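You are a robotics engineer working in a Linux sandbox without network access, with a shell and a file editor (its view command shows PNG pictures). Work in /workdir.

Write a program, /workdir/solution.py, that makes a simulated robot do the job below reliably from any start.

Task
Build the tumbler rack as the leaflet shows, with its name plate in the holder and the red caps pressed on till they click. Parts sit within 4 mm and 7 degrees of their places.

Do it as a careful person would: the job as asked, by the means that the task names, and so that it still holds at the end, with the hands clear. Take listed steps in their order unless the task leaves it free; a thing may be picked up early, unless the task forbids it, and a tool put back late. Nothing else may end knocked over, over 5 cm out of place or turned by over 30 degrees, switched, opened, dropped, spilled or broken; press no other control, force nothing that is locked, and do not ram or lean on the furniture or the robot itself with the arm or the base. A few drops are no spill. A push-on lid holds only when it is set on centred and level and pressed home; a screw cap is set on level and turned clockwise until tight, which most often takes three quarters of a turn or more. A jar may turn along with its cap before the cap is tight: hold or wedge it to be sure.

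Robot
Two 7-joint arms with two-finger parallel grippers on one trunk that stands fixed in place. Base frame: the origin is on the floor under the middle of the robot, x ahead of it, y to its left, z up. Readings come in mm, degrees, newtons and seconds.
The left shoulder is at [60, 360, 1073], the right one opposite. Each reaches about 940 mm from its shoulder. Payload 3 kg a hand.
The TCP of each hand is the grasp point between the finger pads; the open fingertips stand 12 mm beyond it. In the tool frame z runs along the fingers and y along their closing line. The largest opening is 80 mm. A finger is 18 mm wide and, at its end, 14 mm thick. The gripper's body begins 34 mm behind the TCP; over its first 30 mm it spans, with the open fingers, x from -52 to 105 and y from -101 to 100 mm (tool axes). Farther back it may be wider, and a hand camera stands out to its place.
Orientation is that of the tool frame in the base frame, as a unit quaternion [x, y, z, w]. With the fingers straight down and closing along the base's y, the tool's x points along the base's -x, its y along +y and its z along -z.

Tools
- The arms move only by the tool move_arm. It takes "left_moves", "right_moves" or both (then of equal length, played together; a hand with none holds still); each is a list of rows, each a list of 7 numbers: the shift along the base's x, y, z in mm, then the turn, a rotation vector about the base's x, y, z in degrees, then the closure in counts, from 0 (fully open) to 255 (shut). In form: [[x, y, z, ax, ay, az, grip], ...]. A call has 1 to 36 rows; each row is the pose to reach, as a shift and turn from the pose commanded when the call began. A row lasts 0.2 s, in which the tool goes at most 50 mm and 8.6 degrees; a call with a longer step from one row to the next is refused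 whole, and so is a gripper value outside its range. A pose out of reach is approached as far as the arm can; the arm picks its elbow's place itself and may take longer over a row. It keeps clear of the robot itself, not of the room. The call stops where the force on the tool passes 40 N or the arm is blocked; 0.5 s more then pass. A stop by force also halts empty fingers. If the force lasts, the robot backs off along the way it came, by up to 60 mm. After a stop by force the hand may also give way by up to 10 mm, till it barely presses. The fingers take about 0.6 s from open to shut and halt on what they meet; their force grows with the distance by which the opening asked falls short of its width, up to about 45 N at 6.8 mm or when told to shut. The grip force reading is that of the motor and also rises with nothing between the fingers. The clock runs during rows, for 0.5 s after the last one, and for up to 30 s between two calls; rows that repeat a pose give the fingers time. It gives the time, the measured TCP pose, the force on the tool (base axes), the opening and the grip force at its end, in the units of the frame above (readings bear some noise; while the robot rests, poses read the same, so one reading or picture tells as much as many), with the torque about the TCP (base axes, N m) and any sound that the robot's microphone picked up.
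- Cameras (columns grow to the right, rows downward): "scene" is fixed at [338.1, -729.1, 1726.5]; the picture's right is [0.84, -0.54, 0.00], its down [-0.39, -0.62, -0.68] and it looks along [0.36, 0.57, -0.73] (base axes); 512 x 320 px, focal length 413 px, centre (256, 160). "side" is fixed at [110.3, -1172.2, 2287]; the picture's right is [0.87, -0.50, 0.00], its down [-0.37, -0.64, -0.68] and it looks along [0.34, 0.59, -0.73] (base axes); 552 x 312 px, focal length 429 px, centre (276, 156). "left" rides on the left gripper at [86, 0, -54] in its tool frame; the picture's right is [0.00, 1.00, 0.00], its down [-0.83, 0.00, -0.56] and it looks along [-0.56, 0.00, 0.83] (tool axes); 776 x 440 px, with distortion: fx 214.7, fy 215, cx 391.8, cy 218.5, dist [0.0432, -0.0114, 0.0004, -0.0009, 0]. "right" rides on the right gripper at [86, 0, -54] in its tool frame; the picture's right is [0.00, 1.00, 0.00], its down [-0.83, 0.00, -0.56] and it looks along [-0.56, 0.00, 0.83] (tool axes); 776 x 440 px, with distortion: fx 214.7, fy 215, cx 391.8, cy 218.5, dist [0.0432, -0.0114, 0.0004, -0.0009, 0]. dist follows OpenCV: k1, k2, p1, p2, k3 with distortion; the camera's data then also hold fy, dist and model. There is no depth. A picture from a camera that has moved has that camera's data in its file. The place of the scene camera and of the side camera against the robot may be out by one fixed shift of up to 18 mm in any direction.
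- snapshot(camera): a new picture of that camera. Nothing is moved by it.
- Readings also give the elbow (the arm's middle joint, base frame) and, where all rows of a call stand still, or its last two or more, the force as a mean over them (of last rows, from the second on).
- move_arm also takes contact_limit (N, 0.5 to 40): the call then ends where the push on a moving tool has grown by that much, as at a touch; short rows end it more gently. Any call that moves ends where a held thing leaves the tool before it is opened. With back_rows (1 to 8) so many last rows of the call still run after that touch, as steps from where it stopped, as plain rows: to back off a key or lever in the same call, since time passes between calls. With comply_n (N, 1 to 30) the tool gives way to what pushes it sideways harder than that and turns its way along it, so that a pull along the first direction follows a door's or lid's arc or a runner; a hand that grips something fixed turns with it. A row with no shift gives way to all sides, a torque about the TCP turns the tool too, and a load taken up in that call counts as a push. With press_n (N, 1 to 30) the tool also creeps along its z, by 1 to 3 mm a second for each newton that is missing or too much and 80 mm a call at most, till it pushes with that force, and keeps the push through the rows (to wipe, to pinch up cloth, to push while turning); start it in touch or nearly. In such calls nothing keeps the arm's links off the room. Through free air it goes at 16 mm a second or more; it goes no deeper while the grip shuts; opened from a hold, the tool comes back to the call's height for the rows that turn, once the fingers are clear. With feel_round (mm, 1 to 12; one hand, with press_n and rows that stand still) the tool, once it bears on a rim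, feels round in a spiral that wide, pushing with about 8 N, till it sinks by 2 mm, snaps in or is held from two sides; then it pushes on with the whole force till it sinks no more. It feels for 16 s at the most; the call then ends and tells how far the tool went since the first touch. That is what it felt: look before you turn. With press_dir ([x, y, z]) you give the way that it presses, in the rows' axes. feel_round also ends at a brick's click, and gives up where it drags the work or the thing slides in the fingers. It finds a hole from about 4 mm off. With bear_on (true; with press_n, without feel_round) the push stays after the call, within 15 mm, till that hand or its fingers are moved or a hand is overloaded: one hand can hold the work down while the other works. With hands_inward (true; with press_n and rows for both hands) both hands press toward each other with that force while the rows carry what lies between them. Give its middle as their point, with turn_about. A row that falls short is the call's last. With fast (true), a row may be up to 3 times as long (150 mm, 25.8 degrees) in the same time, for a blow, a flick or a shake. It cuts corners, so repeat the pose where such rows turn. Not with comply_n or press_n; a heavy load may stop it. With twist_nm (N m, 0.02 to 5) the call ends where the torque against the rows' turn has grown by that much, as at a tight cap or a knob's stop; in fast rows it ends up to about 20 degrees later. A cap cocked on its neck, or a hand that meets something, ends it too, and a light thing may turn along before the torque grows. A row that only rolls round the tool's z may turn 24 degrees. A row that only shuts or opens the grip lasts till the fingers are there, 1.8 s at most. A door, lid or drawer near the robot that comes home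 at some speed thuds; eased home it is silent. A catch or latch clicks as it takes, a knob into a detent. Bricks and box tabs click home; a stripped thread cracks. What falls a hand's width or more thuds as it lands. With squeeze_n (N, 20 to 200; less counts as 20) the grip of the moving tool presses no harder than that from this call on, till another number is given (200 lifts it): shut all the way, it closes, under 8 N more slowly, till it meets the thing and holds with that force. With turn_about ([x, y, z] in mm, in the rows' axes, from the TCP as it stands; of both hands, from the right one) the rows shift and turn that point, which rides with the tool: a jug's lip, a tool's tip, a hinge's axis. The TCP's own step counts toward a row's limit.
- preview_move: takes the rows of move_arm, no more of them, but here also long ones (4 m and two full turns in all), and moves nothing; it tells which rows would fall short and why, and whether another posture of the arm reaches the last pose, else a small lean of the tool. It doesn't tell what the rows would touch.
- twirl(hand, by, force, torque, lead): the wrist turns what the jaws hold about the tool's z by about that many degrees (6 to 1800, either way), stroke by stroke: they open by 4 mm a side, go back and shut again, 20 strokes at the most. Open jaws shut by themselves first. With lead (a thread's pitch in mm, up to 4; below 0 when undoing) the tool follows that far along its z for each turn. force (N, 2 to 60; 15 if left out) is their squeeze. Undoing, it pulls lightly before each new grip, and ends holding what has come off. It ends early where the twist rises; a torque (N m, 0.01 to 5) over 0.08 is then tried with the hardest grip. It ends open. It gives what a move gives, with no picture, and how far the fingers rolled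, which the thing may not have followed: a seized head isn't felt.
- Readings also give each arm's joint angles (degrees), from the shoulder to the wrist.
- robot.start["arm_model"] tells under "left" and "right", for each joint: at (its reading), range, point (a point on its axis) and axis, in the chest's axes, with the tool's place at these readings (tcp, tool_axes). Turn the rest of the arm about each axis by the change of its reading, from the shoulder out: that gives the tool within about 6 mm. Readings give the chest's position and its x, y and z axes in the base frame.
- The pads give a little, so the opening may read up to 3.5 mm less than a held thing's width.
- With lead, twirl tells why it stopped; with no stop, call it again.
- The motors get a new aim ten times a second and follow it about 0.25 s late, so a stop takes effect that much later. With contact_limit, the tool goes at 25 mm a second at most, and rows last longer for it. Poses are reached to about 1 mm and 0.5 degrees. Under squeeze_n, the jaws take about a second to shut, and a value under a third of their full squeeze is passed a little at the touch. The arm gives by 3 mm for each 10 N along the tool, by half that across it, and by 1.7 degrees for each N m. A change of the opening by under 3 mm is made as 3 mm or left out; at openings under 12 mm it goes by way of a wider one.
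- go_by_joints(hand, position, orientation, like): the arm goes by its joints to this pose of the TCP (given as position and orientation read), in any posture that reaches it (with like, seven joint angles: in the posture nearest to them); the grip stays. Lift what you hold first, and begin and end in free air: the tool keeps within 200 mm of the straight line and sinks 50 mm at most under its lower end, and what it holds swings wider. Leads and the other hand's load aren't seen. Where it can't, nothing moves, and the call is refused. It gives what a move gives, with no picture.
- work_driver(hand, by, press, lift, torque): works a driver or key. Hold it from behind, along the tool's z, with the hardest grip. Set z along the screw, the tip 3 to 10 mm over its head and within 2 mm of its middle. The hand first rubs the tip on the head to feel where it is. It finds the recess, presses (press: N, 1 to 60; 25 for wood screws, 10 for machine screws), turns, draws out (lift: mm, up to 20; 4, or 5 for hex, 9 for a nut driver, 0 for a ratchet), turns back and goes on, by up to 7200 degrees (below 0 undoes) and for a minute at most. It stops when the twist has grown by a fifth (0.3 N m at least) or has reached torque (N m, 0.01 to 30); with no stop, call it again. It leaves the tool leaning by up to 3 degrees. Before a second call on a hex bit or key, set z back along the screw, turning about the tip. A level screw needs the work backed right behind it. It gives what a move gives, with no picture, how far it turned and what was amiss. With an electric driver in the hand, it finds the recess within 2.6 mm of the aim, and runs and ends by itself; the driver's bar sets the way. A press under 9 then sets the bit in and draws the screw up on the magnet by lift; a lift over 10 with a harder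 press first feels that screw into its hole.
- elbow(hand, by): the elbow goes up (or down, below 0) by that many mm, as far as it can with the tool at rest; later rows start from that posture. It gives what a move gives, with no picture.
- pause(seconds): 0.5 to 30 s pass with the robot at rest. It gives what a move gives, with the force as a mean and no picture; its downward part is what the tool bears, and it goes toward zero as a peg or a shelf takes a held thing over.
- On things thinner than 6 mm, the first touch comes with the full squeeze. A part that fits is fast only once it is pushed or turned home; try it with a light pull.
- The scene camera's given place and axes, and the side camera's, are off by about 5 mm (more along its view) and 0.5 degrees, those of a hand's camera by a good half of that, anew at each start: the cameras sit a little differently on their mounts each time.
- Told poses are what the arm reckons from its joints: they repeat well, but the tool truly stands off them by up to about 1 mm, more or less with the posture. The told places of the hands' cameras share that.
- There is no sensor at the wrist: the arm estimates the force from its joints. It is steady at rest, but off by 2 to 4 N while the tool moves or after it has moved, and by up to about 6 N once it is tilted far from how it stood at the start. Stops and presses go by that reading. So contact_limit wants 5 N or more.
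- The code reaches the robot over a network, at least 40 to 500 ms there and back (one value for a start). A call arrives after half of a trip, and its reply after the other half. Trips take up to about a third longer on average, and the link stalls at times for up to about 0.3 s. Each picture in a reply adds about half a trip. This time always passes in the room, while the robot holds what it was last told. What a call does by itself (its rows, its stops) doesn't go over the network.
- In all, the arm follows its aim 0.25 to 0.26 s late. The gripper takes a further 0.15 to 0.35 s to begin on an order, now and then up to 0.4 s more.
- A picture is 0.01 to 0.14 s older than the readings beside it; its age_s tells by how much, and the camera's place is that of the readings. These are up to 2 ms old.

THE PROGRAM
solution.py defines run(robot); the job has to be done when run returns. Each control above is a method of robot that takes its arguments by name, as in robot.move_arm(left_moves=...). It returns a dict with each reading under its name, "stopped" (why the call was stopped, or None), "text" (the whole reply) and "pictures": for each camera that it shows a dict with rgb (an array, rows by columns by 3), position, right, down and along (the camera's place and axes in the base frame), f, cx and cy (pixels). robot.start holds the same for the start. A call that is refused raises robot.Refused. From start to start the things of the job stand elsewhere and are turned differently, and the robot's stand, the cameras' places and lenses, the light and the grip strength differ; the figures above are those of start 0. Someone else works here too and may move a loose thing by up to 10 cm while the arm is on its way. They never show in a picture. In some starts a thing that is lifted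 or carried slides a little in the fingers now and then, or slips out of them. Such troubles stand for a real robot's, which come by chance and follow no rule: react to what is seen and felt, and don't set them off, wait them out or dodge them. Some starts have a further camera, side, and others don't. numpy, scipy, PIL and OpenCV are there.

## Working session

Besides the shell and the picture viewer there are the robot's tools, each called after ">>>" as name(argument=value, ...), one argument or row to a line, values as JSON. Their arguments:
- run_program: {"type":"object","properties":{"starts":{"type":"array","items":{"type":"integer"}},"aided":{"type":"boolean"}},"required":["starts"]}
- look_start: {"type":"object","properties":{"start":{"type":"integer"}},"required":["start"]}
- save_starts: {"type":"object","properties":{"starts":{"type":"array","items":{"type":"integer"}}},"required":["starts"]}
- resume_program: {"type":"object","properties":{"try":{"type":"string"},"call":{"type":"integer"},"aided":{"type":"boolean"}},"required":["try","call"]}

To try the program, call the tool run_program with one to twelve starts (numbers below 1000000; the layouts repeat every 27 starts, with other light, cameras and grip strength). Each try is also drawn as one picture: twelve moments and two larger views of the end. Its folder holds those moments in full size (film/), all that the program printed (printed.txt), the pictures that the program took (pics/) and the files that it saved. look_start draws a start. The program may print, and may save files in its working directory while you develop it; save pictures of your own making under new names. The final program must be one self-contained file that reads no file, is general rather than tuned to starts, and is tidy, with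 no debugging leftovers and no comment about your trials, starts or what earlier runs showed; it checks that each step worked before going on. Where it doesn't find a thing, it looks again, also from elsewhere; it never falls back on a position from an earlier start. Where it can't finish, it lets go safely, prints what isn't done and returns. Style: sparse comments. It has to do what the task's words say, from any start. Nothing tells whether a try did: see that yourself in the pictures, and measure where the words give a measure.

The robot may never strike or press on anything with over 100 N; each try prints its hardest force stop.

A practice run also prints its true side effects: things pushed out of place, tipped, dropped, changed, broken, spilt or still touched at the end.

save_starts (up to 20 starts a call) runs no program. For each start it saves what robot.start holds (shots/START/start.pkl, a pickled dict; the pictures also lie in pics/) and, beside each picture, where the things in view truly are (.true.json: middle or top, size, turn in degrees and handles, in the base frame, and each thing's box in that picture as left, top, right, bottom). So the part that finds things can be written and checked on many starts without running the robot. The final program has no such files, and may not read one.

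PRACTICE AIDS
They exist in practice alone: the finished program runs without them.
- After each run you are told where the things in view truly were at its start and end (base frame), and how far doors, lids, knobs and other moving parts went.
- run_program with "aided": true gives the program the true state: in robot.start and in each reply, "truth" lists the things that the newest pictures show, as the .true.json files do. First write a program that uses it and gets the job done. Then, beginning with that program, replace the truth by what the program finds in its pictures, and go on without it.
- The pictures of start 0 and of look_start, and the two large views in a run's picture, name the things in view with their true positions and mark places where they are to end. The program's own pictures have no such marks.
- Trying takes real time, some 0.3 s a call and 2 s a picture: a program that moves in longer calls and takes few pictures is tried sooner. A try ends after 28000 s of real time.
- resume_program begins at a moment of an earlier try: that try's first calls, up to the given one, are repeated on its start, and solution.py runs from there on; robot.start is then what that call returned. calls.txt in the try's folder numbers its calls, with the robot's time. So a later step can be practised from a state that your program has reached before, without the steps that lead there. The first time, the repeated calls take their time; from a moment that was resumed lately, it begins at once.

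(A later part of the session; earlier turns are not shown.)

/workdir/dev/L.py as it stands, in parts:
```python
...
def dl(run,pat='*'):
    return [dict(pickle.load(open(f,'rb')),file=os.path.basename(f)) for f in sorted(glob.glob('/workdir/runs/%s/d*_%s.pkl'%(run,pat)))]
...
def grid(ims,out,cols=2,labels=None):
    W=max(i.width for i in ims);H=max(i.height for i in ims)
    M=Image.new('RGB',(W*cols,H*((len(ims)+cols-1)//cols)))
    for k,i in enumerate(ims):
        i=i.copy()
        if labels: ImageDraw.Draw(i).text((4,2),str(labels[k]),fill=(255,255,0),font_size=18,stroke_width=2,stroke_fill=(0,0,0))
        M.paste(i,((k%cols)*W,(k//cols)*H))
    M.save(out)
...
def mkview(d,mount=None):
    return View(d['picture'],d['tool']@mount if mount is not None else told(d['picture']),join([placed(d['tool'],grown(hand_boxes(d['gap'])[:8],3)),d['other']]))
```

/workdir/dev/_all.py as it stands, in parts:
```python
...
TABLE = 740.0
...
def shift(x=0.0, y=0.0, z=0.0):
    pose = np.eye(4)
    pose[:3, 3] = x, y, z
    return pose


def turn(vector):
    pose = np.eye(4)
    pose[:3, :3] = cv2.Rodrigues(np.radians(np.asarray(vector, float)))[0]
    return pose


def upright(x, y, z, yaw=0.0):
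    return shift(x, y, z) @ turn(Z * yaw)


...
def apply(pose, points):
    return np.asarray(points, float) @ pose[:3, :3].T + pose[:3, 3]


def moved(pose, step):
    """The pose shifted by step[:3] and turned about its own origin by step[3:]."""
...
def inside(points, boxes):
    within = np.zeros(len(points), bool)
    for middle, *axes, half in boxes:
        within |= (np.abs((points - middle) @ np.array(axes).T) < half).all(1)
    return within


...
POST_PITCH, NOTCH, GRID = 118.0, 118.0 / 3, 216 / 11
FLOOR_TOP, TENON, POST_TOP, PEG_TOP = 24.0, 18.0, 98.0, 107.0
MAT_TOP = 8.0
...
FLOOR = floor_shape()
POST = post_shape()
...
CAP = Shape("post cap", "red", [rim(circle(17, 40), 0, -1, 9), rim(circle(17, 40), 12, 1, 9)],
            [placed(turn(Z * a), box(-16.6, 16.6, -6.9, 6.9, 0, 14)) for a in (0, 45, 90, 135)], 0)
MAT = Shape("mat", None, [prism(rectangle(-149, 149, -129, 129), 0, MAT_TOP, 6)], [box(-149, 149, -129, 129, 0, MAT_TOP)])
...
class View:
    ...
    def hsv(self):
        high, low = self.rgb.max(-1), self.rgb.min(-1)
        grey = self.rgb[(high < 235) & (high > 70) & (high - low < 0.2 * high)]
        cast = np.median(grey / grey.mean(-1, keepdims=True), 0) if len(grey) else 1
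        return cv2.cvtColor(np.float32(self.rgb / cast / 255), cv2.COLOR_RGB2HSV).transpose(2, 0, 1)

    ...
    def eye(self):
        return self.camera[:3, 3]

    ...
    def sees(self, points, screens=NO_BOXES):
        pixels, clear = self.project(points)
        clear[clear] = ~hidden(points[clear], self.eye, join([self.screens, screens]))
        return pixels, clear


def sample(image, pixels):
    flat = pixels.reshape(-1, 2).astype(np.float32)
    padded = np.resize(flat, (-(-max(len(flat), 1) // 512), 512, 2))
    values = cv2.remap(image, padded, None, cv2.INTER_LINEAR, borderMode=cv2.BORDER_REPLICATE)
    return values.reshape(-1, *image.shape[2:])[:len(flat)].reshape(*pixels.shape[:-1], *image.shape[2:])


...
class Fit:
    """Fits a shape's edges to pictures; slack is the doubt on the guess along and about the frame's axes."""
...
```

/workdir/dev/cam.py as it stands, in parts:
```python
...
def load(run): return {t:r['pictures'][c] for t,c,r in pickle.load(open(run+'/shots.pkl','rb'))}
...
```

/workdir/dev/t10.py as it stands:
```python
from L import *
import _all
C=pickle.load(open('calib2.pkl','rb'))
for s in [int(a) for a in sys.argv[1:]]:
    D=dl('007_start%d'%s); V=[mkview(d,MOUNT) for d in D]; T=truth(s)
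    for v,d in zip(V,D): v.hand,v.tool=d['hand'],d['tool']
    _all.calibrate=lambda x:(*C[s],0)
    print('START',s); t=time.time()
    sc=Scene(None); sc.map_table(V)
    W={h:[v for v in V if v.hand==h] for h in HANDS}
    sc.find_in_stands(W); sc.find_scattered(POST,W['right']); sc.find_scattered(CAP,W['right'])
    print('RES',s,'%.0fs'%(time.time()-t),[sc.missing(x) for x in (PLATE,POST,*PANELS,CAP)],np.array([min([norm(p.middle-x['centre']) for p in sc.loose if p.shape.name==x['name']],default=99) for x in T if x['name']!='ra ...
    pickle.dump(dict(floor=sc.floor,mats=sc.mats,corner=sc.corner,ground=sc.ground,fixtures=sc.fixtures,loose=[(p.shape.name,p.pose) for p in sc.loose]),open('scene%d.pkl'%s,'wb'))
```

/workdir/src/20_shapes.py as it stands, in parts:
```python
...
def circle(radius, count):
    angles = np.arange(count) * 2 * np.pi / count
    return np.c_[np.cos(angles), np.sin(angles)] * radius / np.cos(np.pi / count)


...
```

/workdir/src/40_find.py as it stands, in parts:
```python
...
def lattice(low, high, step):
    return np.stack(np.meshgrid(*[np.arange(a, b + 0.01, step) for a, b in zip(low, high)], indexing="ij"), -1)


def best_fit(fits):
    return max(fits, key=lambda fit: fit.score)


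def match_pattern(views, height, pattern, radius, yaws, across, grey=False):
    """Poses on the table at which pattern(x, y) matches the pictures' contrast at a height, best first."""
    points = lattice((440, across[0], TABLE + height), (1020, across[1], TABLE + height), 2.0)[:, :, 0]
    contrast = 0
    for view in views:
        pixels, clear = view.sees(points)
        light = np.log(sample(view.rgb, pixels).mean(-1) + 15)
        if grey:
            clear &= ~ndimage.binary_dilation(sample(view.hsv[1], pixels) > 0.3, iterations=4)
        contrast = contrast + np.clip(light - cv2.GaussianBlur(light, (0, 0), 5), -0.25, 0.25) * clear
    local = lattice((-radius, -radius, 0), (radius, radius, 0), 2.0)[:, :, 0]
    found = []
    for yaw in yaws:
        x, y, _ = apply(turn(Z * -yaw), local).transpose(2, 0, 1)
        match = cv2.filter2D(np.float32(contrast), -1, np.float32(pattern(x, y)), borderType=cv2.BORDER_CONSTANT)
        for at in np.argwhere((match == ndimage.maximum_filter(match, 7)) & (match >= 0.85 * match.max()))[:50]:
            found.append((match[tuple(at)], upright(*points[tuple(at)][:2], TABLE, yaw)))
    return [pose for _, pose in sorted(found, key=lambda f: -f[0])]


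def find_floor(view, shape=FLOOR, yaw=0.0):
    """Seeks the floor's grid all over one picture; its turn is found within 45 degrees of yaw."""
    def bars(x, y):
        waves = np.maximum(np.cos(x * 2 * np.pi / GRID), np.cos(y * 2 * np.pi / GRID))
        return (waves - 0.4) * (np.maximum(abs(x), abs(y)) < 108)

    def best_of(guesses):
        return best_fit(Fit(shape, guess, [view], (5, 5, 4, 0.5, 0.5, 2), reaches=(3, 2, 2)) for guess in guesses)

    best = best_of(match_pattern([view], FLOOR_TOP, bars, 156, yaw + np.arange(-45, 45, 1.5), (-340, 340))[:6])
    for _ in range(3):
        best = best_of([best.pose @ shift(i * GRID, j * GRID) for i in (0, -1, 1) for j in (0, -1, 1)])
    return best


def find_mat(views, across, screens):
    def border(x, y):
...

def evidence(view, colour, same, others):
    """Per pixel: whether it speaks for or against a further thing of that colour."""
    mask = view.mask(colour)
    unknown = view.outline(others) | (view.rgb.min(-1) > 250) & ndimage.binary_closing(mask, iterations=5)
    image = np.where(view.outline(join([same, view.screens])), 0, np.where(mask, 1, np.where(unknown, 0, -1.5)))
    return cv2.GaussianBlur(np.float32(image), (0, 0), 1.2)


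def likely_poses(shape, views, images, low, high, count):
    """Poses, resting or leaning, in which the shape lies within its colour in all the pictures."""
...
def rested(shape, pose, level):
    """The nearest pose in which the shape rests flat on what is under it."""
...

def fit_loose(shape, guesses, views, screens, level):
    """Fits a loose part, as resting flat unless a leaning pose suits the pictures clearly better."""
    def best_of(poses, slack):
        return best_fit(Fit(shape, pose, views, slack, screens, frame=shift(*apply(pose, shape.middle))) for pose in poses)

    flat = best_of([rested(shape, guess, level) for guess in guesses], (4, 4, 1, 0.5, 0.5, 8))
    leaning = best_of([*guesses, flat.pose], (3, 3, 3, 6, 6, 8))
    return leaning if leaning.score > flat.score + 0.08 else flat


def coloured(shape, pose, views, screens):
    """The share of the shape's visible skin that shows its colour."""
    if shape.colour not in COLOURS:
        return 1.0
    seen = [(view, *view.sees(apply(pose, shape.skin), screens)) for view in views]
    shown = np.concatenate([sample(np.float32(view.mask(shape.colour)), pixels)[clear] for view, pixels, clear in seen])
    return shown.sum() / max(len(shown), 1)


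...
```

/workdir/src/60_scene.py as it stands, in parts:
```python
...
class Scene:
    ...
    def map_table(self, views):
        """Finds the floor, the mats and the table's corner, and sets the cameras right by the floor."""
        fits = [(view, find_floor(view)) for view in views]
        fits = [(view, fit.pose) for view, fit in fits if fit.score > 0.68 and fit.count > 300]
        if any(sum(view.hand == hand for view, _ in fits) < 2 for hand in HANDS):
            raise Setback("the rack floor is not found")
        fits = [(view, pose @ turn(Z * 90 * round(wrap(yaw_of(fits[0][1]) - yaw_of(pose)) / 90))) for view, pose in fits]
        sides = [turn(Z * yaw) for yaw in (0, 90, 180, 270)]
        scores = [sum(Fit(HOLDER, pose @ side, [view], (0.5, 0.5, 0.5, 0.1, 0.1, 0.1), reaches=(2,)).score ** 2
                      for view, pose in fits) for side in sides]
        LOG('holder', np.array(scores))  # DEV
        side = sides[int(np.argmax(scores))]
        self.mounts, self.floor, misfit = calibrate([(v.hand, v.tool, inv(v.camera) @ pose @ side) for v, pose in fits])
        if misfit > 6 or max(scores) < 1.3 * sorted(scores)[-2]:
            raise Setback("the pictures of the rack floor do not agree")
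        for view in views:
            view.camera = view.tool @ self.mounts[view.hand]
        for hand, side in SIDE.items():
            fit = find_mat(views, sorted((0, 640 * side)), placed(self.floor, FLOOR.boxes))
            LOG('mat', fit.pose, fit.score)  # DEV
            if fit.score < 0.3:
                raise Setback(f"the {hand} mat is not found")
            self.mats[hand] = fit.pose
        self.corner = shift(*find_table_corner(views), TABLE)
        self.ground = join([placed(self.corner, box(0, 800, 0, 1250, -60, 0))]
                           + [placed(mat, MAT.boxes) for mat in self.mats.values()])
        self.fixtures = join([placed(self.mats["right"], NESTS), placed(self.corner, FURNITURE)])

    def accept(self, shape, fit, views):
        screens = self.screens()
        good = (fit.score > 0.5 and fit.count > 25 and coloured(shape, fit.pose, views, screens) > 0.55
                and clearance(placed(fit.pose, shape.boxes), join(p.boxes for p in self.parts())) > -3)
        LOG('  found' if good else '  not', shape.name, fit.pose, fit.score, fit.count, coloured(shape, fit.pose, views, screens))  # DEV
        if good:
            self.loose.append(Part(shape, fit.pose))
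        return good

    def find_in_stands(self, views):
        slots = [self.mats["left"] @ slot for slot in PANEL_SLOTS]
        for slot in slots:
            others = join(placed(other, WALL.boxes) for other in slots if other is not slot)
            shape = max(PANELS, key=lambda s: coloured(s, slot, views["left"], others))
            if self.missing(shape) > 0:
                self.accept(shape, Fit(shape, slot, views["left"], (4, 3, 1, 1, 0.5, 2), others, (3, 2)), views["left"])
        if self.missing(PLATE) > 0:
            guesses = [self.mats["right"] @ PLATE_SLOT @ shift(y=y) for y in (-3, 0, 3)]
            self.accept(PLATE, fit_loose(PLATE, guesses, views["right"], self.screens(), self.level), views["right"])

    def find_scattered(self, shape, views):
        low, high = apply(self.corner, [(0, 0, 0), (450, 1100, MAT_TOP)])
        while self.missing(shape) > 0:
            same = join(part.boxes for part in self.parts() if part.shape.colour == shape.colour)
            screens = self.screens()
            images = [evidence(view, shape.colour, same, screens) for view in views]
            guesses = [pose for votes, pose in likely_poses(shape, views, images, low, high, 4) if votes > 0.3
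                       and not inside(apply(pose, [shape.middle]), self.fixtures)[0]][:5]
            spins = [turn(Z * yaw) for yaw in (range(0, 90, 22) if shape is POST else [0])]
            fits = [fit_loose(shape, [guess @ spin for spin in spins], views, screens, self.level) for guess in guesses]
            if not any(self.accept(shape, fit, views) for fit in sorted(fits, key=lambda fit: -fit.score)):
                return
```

```bash
cd /workdir && python3 - <<'EOF'
p='/workdir/src/40_find.py'; s=open(p).read()
a=s.index('def best_fit'); b=s.index('def evidence')
s=s[:a]+'''def best_fit(fits):
    return max(fits, key=lambda fit: fit.score)


def polished(shape, fit_from, guesses, ways=range(6)):
    """The best fit from the guesses, jolted along and about the shape's axes while that betters it."""
    half = shape.high - shape.middle
    jolts = np.diag(np.r_[5, 5, 5, np.degrees(5 / np.maximum(np.roll(half, 1), np.roll(half, 2)))])[list(ways)]
    best = best_fit(map(fit_from, guesses))
    for _ in range(5):
        middle = best.pose @ shift(*shape.middle)
        new = best_fit(fit_from(middle @ moved(np.eye(4), jolt) @ shift(*-shape.middle)) for jolt in [*jolts, *-jolts])
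        if new.score < best.score + 0.005:
            break
        best = new
    return best


def match_pattern(views, measure, height, pattern, radius, yaws, across):
    """Poses on the table, best first, at which pattern(x, y) matches a measure of the pictures at a height."""
    points = lattice((440, across[0], TABLE + height), (1020, across[1], TABLE + height), 2.0)[:, :, 0]
    image = 0
    for view in views:
        pixels, clear = view.sees(points)
        image = image + measure(view, pixels) * clear
    local = lattice((-radius, -radius, 0), (radius, radius, 0), 2.0)[:, :, 0]
    found = []
    for yaw in yaws:
        x, y, _ = apply(turn(Z * -yaw), local).transpose(2, 0, 1)
        match = cv2.filter2D(np.float32(image), -1, np.float32(pattern(x, y)), borderType=cv2.BORDER_CONSTANT)
        peaks = np.argwhere(match == ndimage.maximum_filter(match, 7))
        for at in map(tuple, peaks[np.argsort(-match[tuple(peaks.T)])[:6]]):
            found.append((match[at], upright(*points[at][:2], TABLE, yaw)))
    return [pose for _, pose in sorted(found, key=lambda f: -f[0])]


def contrast(view, pixels):
    light = np.log(sample(view.rgb, pixels).mean(-1) + 15)
    return np.clip(light - cv2.GaussianBlur(light, (0, 0), 5), -0.25, 0.25)


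def whiteness(view, pixels):
    """From -1 for dark grey to 1 for the table's white; 0 for colours."""
    saturation, value = (sample(channel, pixels) for channel in view.hsv[1:])
    return np.clip(6 * (value / np.percentile(view.hsv[2], 92) - 0.72), -1, 1) * (saturation < 0.17)


def find_floor(view, shape=FLOOR, yaw=0.0):
    """Seeks the floor's grid all over one picture; its turn is found within 45 degrees of yaw."""
    def bars(x, y):
        waves = np.maximum(np.cos(x * 2 * np.pi / GRID), np.cos(y * 2 * np.pi / GRID))
        return (waves - 0.4) * (np.maximum(abs(x), abs(y)) < 108)

    def best_of(guesses):
        return best_fit(Fit(shape, guess, [view], (5, 5, 4, 0.5, 0.5, 2), reaches=(3, 2, 2)) for guess in guesses)

    best = best_of(match_pattern([view], contrast, FLOOR_TOP, bars, 156, yaw + np.arange(-45, 45, 1.5), (-340, 340))[:6])
    for _ in range(3):
        best = best_of([best.pose @ shift(i * GRID, j * GRID) for i in (0, -1, 1) for j in (0, -1, 1)])
    return best


def find_mat(views, across, screens):
    def dark_patch(x, y):
        out = np.maximum(abs(x) - MAT.high[0], abs(y) - MAT.high[1])
        return np.sign(out) * (abs(out) < 20)

    guess = match_pattern(views, whiteness, MAT_TOP, dark_patch, 226, np.arange(-16, 17), across)[0]
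    return Fit(MAT, guess, views, (4, 4, 0.1, 0.01, 0.01, 2), screens)


def find_table_corner(views):
    """The table's front right corner."""
    def corner(x, y):
        within = np.minimum(x, y)
        return np.sign(within) * (abs(within) < 20)

    return match_pattern(views, whiteness, 0, corner, 250, [0], (-720, -100))[0][:2, 3]


'''+s[b:]
a=s.index('def fit_loose'); b=s.index('def coloured')
s=s[:a]+'''def fit_loose(shape, guesses, views, screens, level):
    """Fits a loose part, as resting flat unless a leaning pose suits the pictures clearly better."""
    def fit_from(pose, slack=(3, 3, 3, 8, 8, 8)):
        return Fit(shape, pose, views, slack, screens, (4, 2), shift(*apply(pose, shape.middle)))

    flat = polished(shape, lambda pose: fit_from(rested(shape, pose, level), (4, 4, 1, 0.5, 0.5, 8)), guesses)
    leaning = polished(shape, fit_from, [*guesses, flat.pose]) if flat.score < 0.8 else flat
    return leaning if leaning.score > flat.score + 0.1 else flat


'''+s[b:]
open(p,'w').write(s)
p='/workdir/src/60_scene.py'; s=open(p).read()
a=s.index('            guesses = [pose for votes'); 
s=s[:a]+'''            poses = [pose for votes, pose in likely_poses(shape, views, images, low, high, 4) if votes > 0.3
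                     and not inside(apply(pose, [shape.middle]), self.fixtures)[0]][:5]
            fits = sorted((best_fit(Fit(shape, guess, views, (4, 4, 4, 4, 4, 8), screens, (4, 2))
                                    for guess in variants(shape, pose, self.level)) for pose in poses),
                          key=lambda fit: -fit.score)
            if not any(self.accept(shape, fit_loose(shape, [f.pose], views, screens, self.level), views) for f in fits):
                return


'''
open(p,'w').write(s)
p='/workdir/src/40_find.py'; s=open(p).read()
s=s.replace('def fit_loose','''def variants(shape, pose, level):
    """Poses that the colour alone does not tell from this one."""
    if shape is CAP:
        return [shift(*apply(pose, CAP.middle)) @ turn([*lean, 0]) @ shift(*-CAP.middle) for lean in [(0, 0), *circle(20, 6)]]
    return [p @ turn(Z * yaw) for p in (pose, rested(shape, pose, level)) for yaw in (range(0, 80, 22) if shape is POST else [0])]


def fit_loose''',1)
open(p,'w').write(s)
EOF
cd dev; export OMP_NUM_THREADS=1 OPENBLAS_NUM_THREADS=1; (python3 t10.py 0 4 9 11 13 16 > o1.txt 2>&1 & python3 t10.py 17 18 19 21 23 24 > o2.txt 2>&1; wait); grep -h -e RES -e Error -e ' not ' o1.txt o2.txt; grep -h ^mat o1.txt o2.txt | awk '{printf "%s ",$NF}'; grep -h -E 'found.*tilt ([1-9][0-9]|[3-9])' o1.txt o2.txt
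```

```text
  not upper divider [777.16 226.56 747.56] yaw -3.6 tilt 0.5 0.40 466 0.7490932
  not upper divider [778.65 255.62 747.99] yaw -3.6 tilt 0.8 0.45 525 0.8553079
  not lower divider [779.08 285.8  748.14] yaw -3.6 tilt 1.4 0.36 484 0.61806184
  not lower divider [781.77 316.01 748.33] yaw -3.5 tilt 1.9 0.47 381 0.64479166
  not rack wall [783.59 349.67 748.25] yaw -3.5 tilt 0.6 0.37 374 0.26878867
  not rack wall [786.22 380.36 748.07] yaw -3.5 tilt 0.4 0.36 433 0.6408081
  not rack wall [788.2  411.68 748.2 ] yaw -3.5 tilt 0.6 0.38 442 0.88984174
  not rack wall [788.78 441.15 748.22] yaw -3.6 tilt 0.5 0.38 384 0.9022522
RES 0 15s [0, 0, 4, 2, 2, 0] [ 1.  1.  1.  1. 99. 99. 99. 99. 99. 99. 99. 99.  0.  0.  1.] [23, 17] [23]
  not upper divider [773.38 268.36 748.89] yaw -0.1 tilt 0.9 0.33 531 0.6048254
  not upper divider [773.37 297.89 748.33] yaw 0.0 tilt 2.7 0.44 494 0.83612615
  not lower divider [775.75 331.45 747.82] yaw -0.1 tilt 1.0 0.49 429 0.408844
  not lower divider [774.15 361.84 748.77] yaw 0.3 tilt 0.7 0.30 512 0.59836835
  not rack wall [775.64 393.22 748.1 ] yaw -0.3 tilt 0.6 0.37 446 0.32377115
  not rack wall [775.39 421.77 748.54] yaw -0.2 tilt 2.3 0.45 441 0.7465007
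  not rack wall [774.89 454.01 749.16] yaw -1.3 tilt 0.9 0.39 375 0.9277652
  not rack wall [774.39 487.18 748.3 ] yaw -0.3 tilt 0.1 0.42 337 0.89595455
RES 4 15s [0, 0, 4, 2, 2, 0] [ 1.  2.  0.  2. 99. 99. 99. 99. 99. 99. 99. 99.  1.  2.  1.] [] []
  not upper divider [759.33 231.59 748.19] yaw -2.3 tilt 0.2 0.20 473 0.55217636
  not upper divider [763.79 261.06 747.74] yaw -3.1 tilt 0.3 0.26 537 0.7893918
  not lower divider [764.79 292.49 747.79] yaw -3.0 tilt 0.4 0.31 510 0.43148348
  not lower divider [765.81 326.92 748.01] yaw -2.2 tilt 1.8 0.23 461 0.60221356
  not rack wall [768.13 354.73 747.54] yaw -2.7 tilt 0.2 0.22 412 0.17980957
  not rack wall [766.92 383.91 748.37] yaw -3.1 tilt 0.8 0.26 425 0.60965985
  not rack wall [770.31 416.73 748.47] yaw -3.2 tilt 0.8 0.30 442 0.8878682
  not rack wall [771.88 446.73 747.45] yaw -2.9 tilt 0.3 0.24 381 0.89833575
RES 9 16s [0, 0, 4, 2, 2, 0] [ 2.  1.  1.  1. 99. 99. 99. 99. 99. 99. 99. 99.  1.  1.  1.] [24] []
  not upper divider [759.65 233.24 747.04] yaw -3.4 tilt 0.9 0.27 505 0.6208659
  not upper divider [762.7  263.16 749.3 ] yaw -3.9 tilt 0.7 0.34 542 0.82543105
  not lower divider [764.15 293.04 748.09] yaw -3.7 tilt 0.3 0.30 489 0.48276588
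  not lower divider [769.69 327.69 747.33] yaw -3.7 tilt 0.0 0.39 398 0.65779793
  not rack wall [769.46 354.72 749.61] yaw -3.9 tilt 0.9 0.31 429 0.20984904
  not rack wall [771.87 384.59 749.23] yaw -3.8 tilt 2.0 0.38 440 0.5972392
  not rack wall [775.22 418.32 748.32] yaw -4.1 tilt 0.9 0.43 440 0.87894696
  not rack wall [776.65 449.53 748.39] yaw -4.6 tilt 0.8 0.44 379 0.88238525
RES 11 17s [0, 0, 4, 2, 2, 0] [ 3.  4.  4.  3. 99. 99. 99. 99. 99. 99. 99. 99.  2.  2.  1.] [18] []
  not upper divider [765.92 220.77 747.76] yaw -2.0 tilt 1.3 0.41 454 0.6949175
  not upper divider [769.15 249.   748.09] yaw -2.1 tilt 0.6 0.39 543 0.71284574
  not lower divider [769.72 278.14 748.23] yaw -2.2 tilt 1.9 0.44 544 0.66129
  not lower divider [770.21 312.65 748.39] yaw -2.2 tilt 0.5 0.43 519 0.8267225
  not rack wall [774.37 342.49 748.43] yaw -2.1 tilt 0.3 0.37 337 0.30523682
  not rack wall [772.27 372.66 748.48] yaw -2.3 tilt 0.5 0.38 425 0.6332906
  not rack wall [773.99 404.59 748.31] yaw -2.2 tilt 0.1 0.46 442 0.84316
  not rack wall [775.28 434.21 748.45] yaw -2.2 tilt 0.8 0.44 396 0.88830566
RES 13 15s [0, 0, 4, 2, 2, 0] [ 0.  1.  2.  2. 99. 99. 99. 99. 99. 99. 99. 99.  1.  1.  1.] [] []
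  not upper divider [773.36 219.85 747.94] yaw -0.0 tilt 0.9 0.38 343 0.6486584
  not upper divider [773.58 249.64 747.17] yaw -0.3 tilt 0.9 0.44 515 0.70042783
  not lower divider [773.67 281.3  749.46] yaw -0.1 tilt 0.6 0.40 530 0.61778754
  not lower divider [775.38 311.47 747.53] yaw -0.2 tilt 0.9 0.42 512 0.806906
  not rack wall [776.83 342.94 747.51] yaw -0.2 tilt 0.2 0.38 344 0.352712
  not rack wall [776.38 372.58 747.38] yaw -0.2 tilt 1.3 0.37 432 0.65089923
  not rack wall [773.56 402.6  747.36] yaw -0.3 tilt 2.2 0.47 443 0.7538859
  not rack wall [774.86 436.31 747.49] yaw -0.4 tilt 0.1 0.49 442 0.9121501
RES 16 15s [0, 0, 4, 2, 2, 0] [ 3.  2.  3.  2. 99. 99. 99. 99. 99. 99. 99. 99.  2.  3.  3.] [14] [16]
RES 17 16s [0, 0, 0, 0, 0, 0] [1. 1. 1. 1. 1. 0. 1. 0. 1. 0. 1. 1. 1. 1. 1.] [] []
  not upper divider [768.83 191.11 747.36] yaw -4.9 tilt 0.7 0.23 359 0.5713528
  not upper divider [771.95 221.27 747.92] yaw -4.9 tilt 0.2 0.32 467 0.791682
  not lower divider [776.03 250.56 746.66] yaw -5.1 tilt 1.6 0.49 530 0.6609497
  not lower divider [777.87 280.74 748.61] yaw -5.1 tilt 1.3 0.36 478 0.70830196
  not rack wall [781.42 310.53 747.3 ] yaw -5.1 tilt 2.6 0.51 317 0.41384548
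  not rack wall [782.35 345.01 747.02] yaw -5.2 tilt 0.4 0.41 360 0.7126872
  not rack wall [785.39 375.32 747.03] yaw -5.1 tilt 1.0 0.43 431 0.76815796
  not rack wall [788.77 406.92 747.38] yaw -5.3 tilt 0.4 0.44 442 0.89126587
  not corner post [970.23  58.41 782.77] yaw 137.8 tilt 94.6 0.68 52 0.31860352
RES 18 17s [0, 0, 4, 2, 2, 0] [ 3.  2.  2.  3. 99. 99. 99. 99. 99. 99. 99. 99.  2.  2.  2.] [] []
  not upper divider [765.84 288.6  748.19] yaw -0.5 tilt 0.6 0.45 515 0.7084166
  not upper divider [765.17 316.34 747.71] yaw -0.5 tilt 3.4 0.42 384 0.68080646
  not lower divider [768.11 351.93 747.4 ] yaw -0.6 tilt 0.1 0.42 396 0.31425986
  not lower divider [768.23 382.03 747.46] yaw -0.6 tilt 0.7 0.41 503 0.725179
  not rack wall [767.98 412.16 747.64] yaw -0.5 tilt 0.9 0.48 443 0.37080893
  not rack wall [768.21 443.72 747.48] yaw -0.5 tilt 0.5 0.44 392 0.7942403
  not rack wall [768.76 474.61 747.89] yaw -0.9 tilt 0.4 0.49 358 0.96909285
  not rack wall [768.72 505.9  747.83] yaw -0.7 tilt 0.3 0.37 322 0.95088834
  not post cap [ 929.23 -364.53  747.99] yaw 17.2 tilt 0.0 0.94 25 0.81822914
  not post cap [ 916.91 -360.12  747.82] yaw -17.2 tilt 0.0 0.60 23 0.4404018
RES 19 16s [0, 0, 4, 2, 2, 1] [  1.   1.   1.   1.  99.  99.  99.  99.  99.  99.  99.  99.   1. 123.   0.] [] []
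  not upper divider [763.77 230.09 747.57] yaw -7.0 tilt 0.3 0.21 501 0.46519887
  not upper divider [770.28 259.57 747.14] yaw -6.8 tilt 0.3 0.28 536 0.8478379
  not lower divider [774.31 288.84 748.03] yaw -6.8 tilt 1.2 0.29 484 0.25015897
  not lower divider [776.2  320.05 747.53] yaw -7.0 tilt 0.2 0.24 385 0.42882645
  not rack wall [781.51 352.48 747.24] yaw -7.2 tilt 0.7 0.27 433 0.1665446
  not rack wall [779.99 379.62 748.31] yaw -7.1 tilt 1.3 0.30 442 0.6581523
  not rack wall [786.44 414.07 747.87] yaw -7.1 tilt 0.3 0.29 440 0.8931783
  not rack wall [789.78 443.27 748.46] yaw -6.9 tilt 0.3 0.18 378 0.906779
  not corner post [963.13 -87.2  753.95] yaw 143.7 tilt 90.0 0.42 39 0.0
RES 21 18s [0, 0, 4, 2, 2, 0] [ 1.  2.  1.  1. 99. 99. 99. 99. 99. 99. 99. 99.  1.  0.  1.] [19, 22] [24]
  not upper divider [781.32 112.22 747.93] yaw 0.0 tilt 0.5 0.30 467 0.70247394
  not upper divider [781.77 144.34 747.97] yaw -0.5 tilt 0.7 0.35 442 0.5736307
  not lower divider [781.84 175.74 749.24] yaw 0.2 tilt 0.6 0.27 426 0.46860895
  not lower divider [781.9  206.89 748.18] yaw -0.4 tilt 0.5 0.29 360 0.45987856
  not rack wall [782.45 236.71 747.92] yaw -0.7 tilt 0.5 0.35 418 0.363208
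  not rack wall [783.16 266.6  747.59] yaw -0.8 tilt 0.6 0.36 470 0.80529034
  not rack wall [781.41 299.25 747.64] yaw -0.0 tilt 1.1 0.37 451 0.66057795
  not rack wall [784.71 333.26 747.28] yaw -0.0 tilt 0.4 0.29 364 0.531606
  not corner post [761.73 741.05 728.55] yaw 21.7 tilt 11.1 0.39 153 0.55810547
  not corner post [776.01 797.63 740.05] yaw -74.6 tilt 0.0 0.30 53 0.9313616
  not corner post [ 987.76 -255.01  754.  ] yaw -61.4 tilt 90.0 0.00 0 0.0
  not corner post [ 985.78 -230.02  754.  ] yaw -43.4 tilt 90.0 0.00 0 0.0
RES 23 9s [0, 4, 4, 2, 2, 4] [99. 99. 99. 99. 99. 99. 99. 99. 99. 99. 99. 99.  1. 99. 99.] [] [21]
  not upper divider [766.74 220.19 748.9 ] yaw -4.4 tilt 0.3 0.27 478 0.50659746
  not upper divider [771.79 251.45 747.87] yaw -4.4 tilt 0.4 0.37 525 0.8153493
  not lower divider [773.92 280.12 748.02] yaw -4.7 tilt 0.6 0.31 484 0.43439594
  not lower divider [775.46 314.95 747.43] yaw -4.5 tilt 1.4 0.31 501 0.5195093
  not rack wall [777.22 343.08 747.63] yaw -4.5 tilt 0.2 0.30 334 0.1767273
  not rack wall [778.23 370.93 748.19] yaw -4.7 tilt 1.7 0.30 421 0.4963379
  not rack wall [782.03 404.46 748.58] yaw -4.5 tilt 0.3 0.33 440 0.82371014
  not rack wall [783.96 435.24 747.33] yaw -4.0 tilt 0.5 0.28 382 0.86604816
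RES 24 16s [0, 0, 4, 2, 2, 0] [ 1.  1.  1.  1. 99. 99. 99. 99. 99. 99. 99. 99.  1.  1.  1.] [18] []
0.50 0.76 0.41 0.71 0.44 0.72 0.48 0.63 0.48 0.76 0.45 0.79 0.65 0.75 0.49 0.71 0.54 0.81 0.42 0.72 0.49 0.67 0.48 0.72   found corner post [ 873.47 -424.11  742.65] yaw 0.9 tilt 23.2 0.86 469 0.94763553
  found post cap [ 769.62 -424.07  746.05] yaw -5.0 tilt 16.7 0.90 108 0.92119
  found post cap [ 809.2  -419.18  748.51] yaw 15.3 tilt 24.2 0.85 110 0.8506673
  found post cap [ 816.55 -419.71  748.06] yaw -2.0 tilt 17.9 0.69 116 0.8991089
  found post cap [ 762.83 -427.2   745.27] yaw 12.2 tilt 13.8 0.86 111 0.8978068
  found post cap [ 762.07 -420.17  746.65] yaw 5.2 tilt 19.2 0.76 110 0.8572795
  found post cap [ 923.77 -411.03  747.91] yaw -0.9 tilt 22.1 0.76 85 0.74207217
  found post cap [ 779.21 -420.12  746.28] yaw 8.6 tilt 17.6 0.81 111 0.85566545
```

```bash
cd /workdir/dev && cat > t11.py <<'EOF'
from L import *
C=pickle.load(open('calib2.pkl','rb')); ims=[]
for s in (23,4,18):
    M,F=C[s]; D=dl('007_start%d'%s); V=[mkview(d,M[d['hand']]) for d in D]
    P=lattice((440,-720,748),(1020,640,748),2.)[:,:,0]
    for m,k in ((whiteness,40),(contrast,200)):
        im=0
        for v in V:
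            px,cl=v.sees(P); im=im+m(v,px)*cl
        ims.append(Image.fromarray(np.uint8(np.clip(128+k*im,0,255))[::-1,::-1]).convert('RGB'))
    print(find_table_corner(V))
grid(ims,'/workdir/v/a.png',2)
EOF
python3 t11.py
```

```text
[ 542. -254.]
[ 540. -448.]
[ 540. -548.]
```

View /workdir/v/a.png

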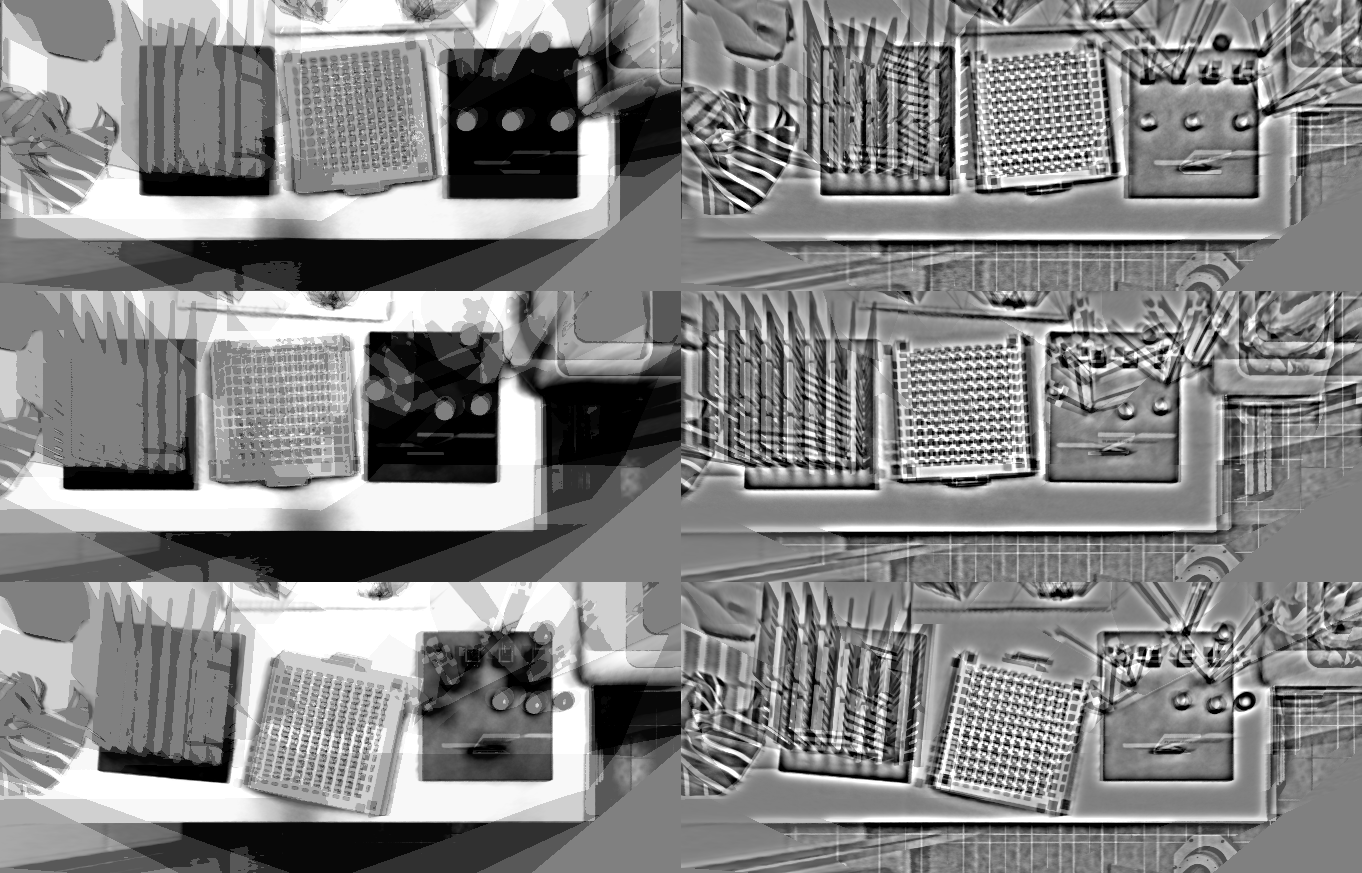

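```bash
cd /workdir && python3 - <<'EOF'
p='/workdir/src/40_find.py'; s=open(p).read()
s=s.replace('''        return np.sign(out) * (abs(out) < 20)

    guess = match_pattern(views, whiteness, MAT_TOP, dark_patch, 226, np.arange(-16, 17), across)[0]
    return Fit(MAT, guess, views, (4, 4, 0.1, 0.01, 0.01, 2), screens)
''','''        return np.sign(out) * (abs(out) < 14)

    guess = match_pattern(views, whiteness, MAT_TOP, dark_patch, 220, np.arange(-16, 17), across)[0]
    return polished(MAT, lambda pose: Fit(MAT, pose, views, (4, 4, 0.1, 0.01, 0.01, 2), screens, (4, 2)),
                    [guess @ shift(y=y) for y in (-12, -6, 0, 6, 12)], (0, 1, 5))
''')
s=s.replace("def find_table_corner(views):","def find_table_corner(views, across):").replace("250, [0], (-720, -100))","250, [0], across)")
open(p,'w').write(s)
p='/workdir/src/60_scene.py'; s=open(p).read()
s=s.replace("find_table_corner(views), TABLE)",'find_table_corner(views, self.mats["right"][1, 3] - [400, 140]), TABLE)')
s=s.replace("fit.count > 25","fit.count > 20")
s=s.replace('''                self.accept(shape, Fit(shape, slot, views["left"], (4, 3, 1, 1, 0.5, 2), others, (3, 2)), views["left"])
''','''                fit = polished(shape, lambda pose: Fit(shape, pose, views["left"], (4, 3, 1, 1, 0.5, 2), others, (3, 2)),
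                               [slot], (0, 1))
                self.accept(shape, fit, views["left"])
''')
open(p,'w').write(s)
EOF
cd dev; export OMP_NUM_THREADS=1 OPENBLAS_NUM_THREADS=1; (python3 t10.py 0 4 9 11 13 16 > o1.txt 2>&1 & python3 t10.py 17 18 19 21 23 24 > o2.txt 2>&1; wait); grep -h -e RES -e Error -e ' not ' o1.txt o2.txt | head -30; grep -h ^mat o1.txt o2.txt | awk '{printf "%s ",$NF}'
```

```text
RES 0 16s [0, 0, 0, 0, 0, 0] [1. 1. 1. 1. 1. 1. 0. 0. 0. 1. 2. 1. 0. 0. 1.] [23, 17] [23]
RES 4 15s [0, 0, 0, 0, 0, 0] [1. 2. 0. 2. 2. 1. 1. 1. 1. 1. 2. 1. 1. 2. 1.] [] []
RES 9 15s [0, 0, 0, 0, 0, 0] [2. 1. 1. 1. 1. 1. 1. 1. 1. 1. 1. 0. 1. 0. 1.] [24] []
RES 11 19s [0, 0, 0, 0, 0, 0] [3. 4. 4. 3. 1. 3. 1. 0. 1. 1. 1. 2. 2. 1. 1.] [4, 18] []
RES 13 16s [0, 0, 0, 0, 0, 0] [0. 1. 2. 2. 2. 2. 2. 2. 2. 2. 2. 1. 1. 1. 1.] [] []
RES 16 16s [0, 0, 0, 0, 0, 0] [3. 2. 3. 2. 2. 2. 3. 3. 2. 2. 2. 2. 2. 3. 3.] [15] [16]
RES 17 15s [0, 0, 0, 0, 0, 0] [1. 1. 1. 1. 1. 0. 1. 0. 1. 0. 1. 1. 1. 1. 1.] [] []
  not corner post [969.11  52.04 789.08] yaw 141.9 tilt 98.2 0.65 85 0.47937012
RES 18 17s [0, 0, 0, 0, 0, 0] [3. 2. 2. 3. 2. 3. 2. 2. 2. 2. 2. 2. 2. 2. 2.] [] []
RES 19 15s [0, 0, 0, 0, 0, 0] [1. 1. 1. 1. 1. 1. 1. 1. 2. 1. 1. 1. 1. 1. 0.] [] []
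RES 21 16s [0, 0, 0, 0, 0, 0] [1. 2. 0. 1. 1. 1. 2. 1. 1. 1. 2. 1. 1. 0. 1.] [20, 18] [24]
RES 23 17s [0, 0, 0, 0, 0, 0] [1. 1. 1. 1. 0. 0. 0. 0. 0. 0. 0. 0. 1. 1. 2.] [15] [21]
RES 24 17s [0, 0, 0, 0, 0, 0] [1. 1. 1. 1. 1. 1. 1. 1. 2. 2. 1. 1. 1. 1. 9.] [18] []
0.66 0.76 0.56 0.71 0.63 0.72 0.52 0.67 0.61 0.77 0.59 0.80 0.66 0.75 0.52 0.71 0.58 0.81 0.56 0.72 0.56 0.67 0.57 0.73 
```

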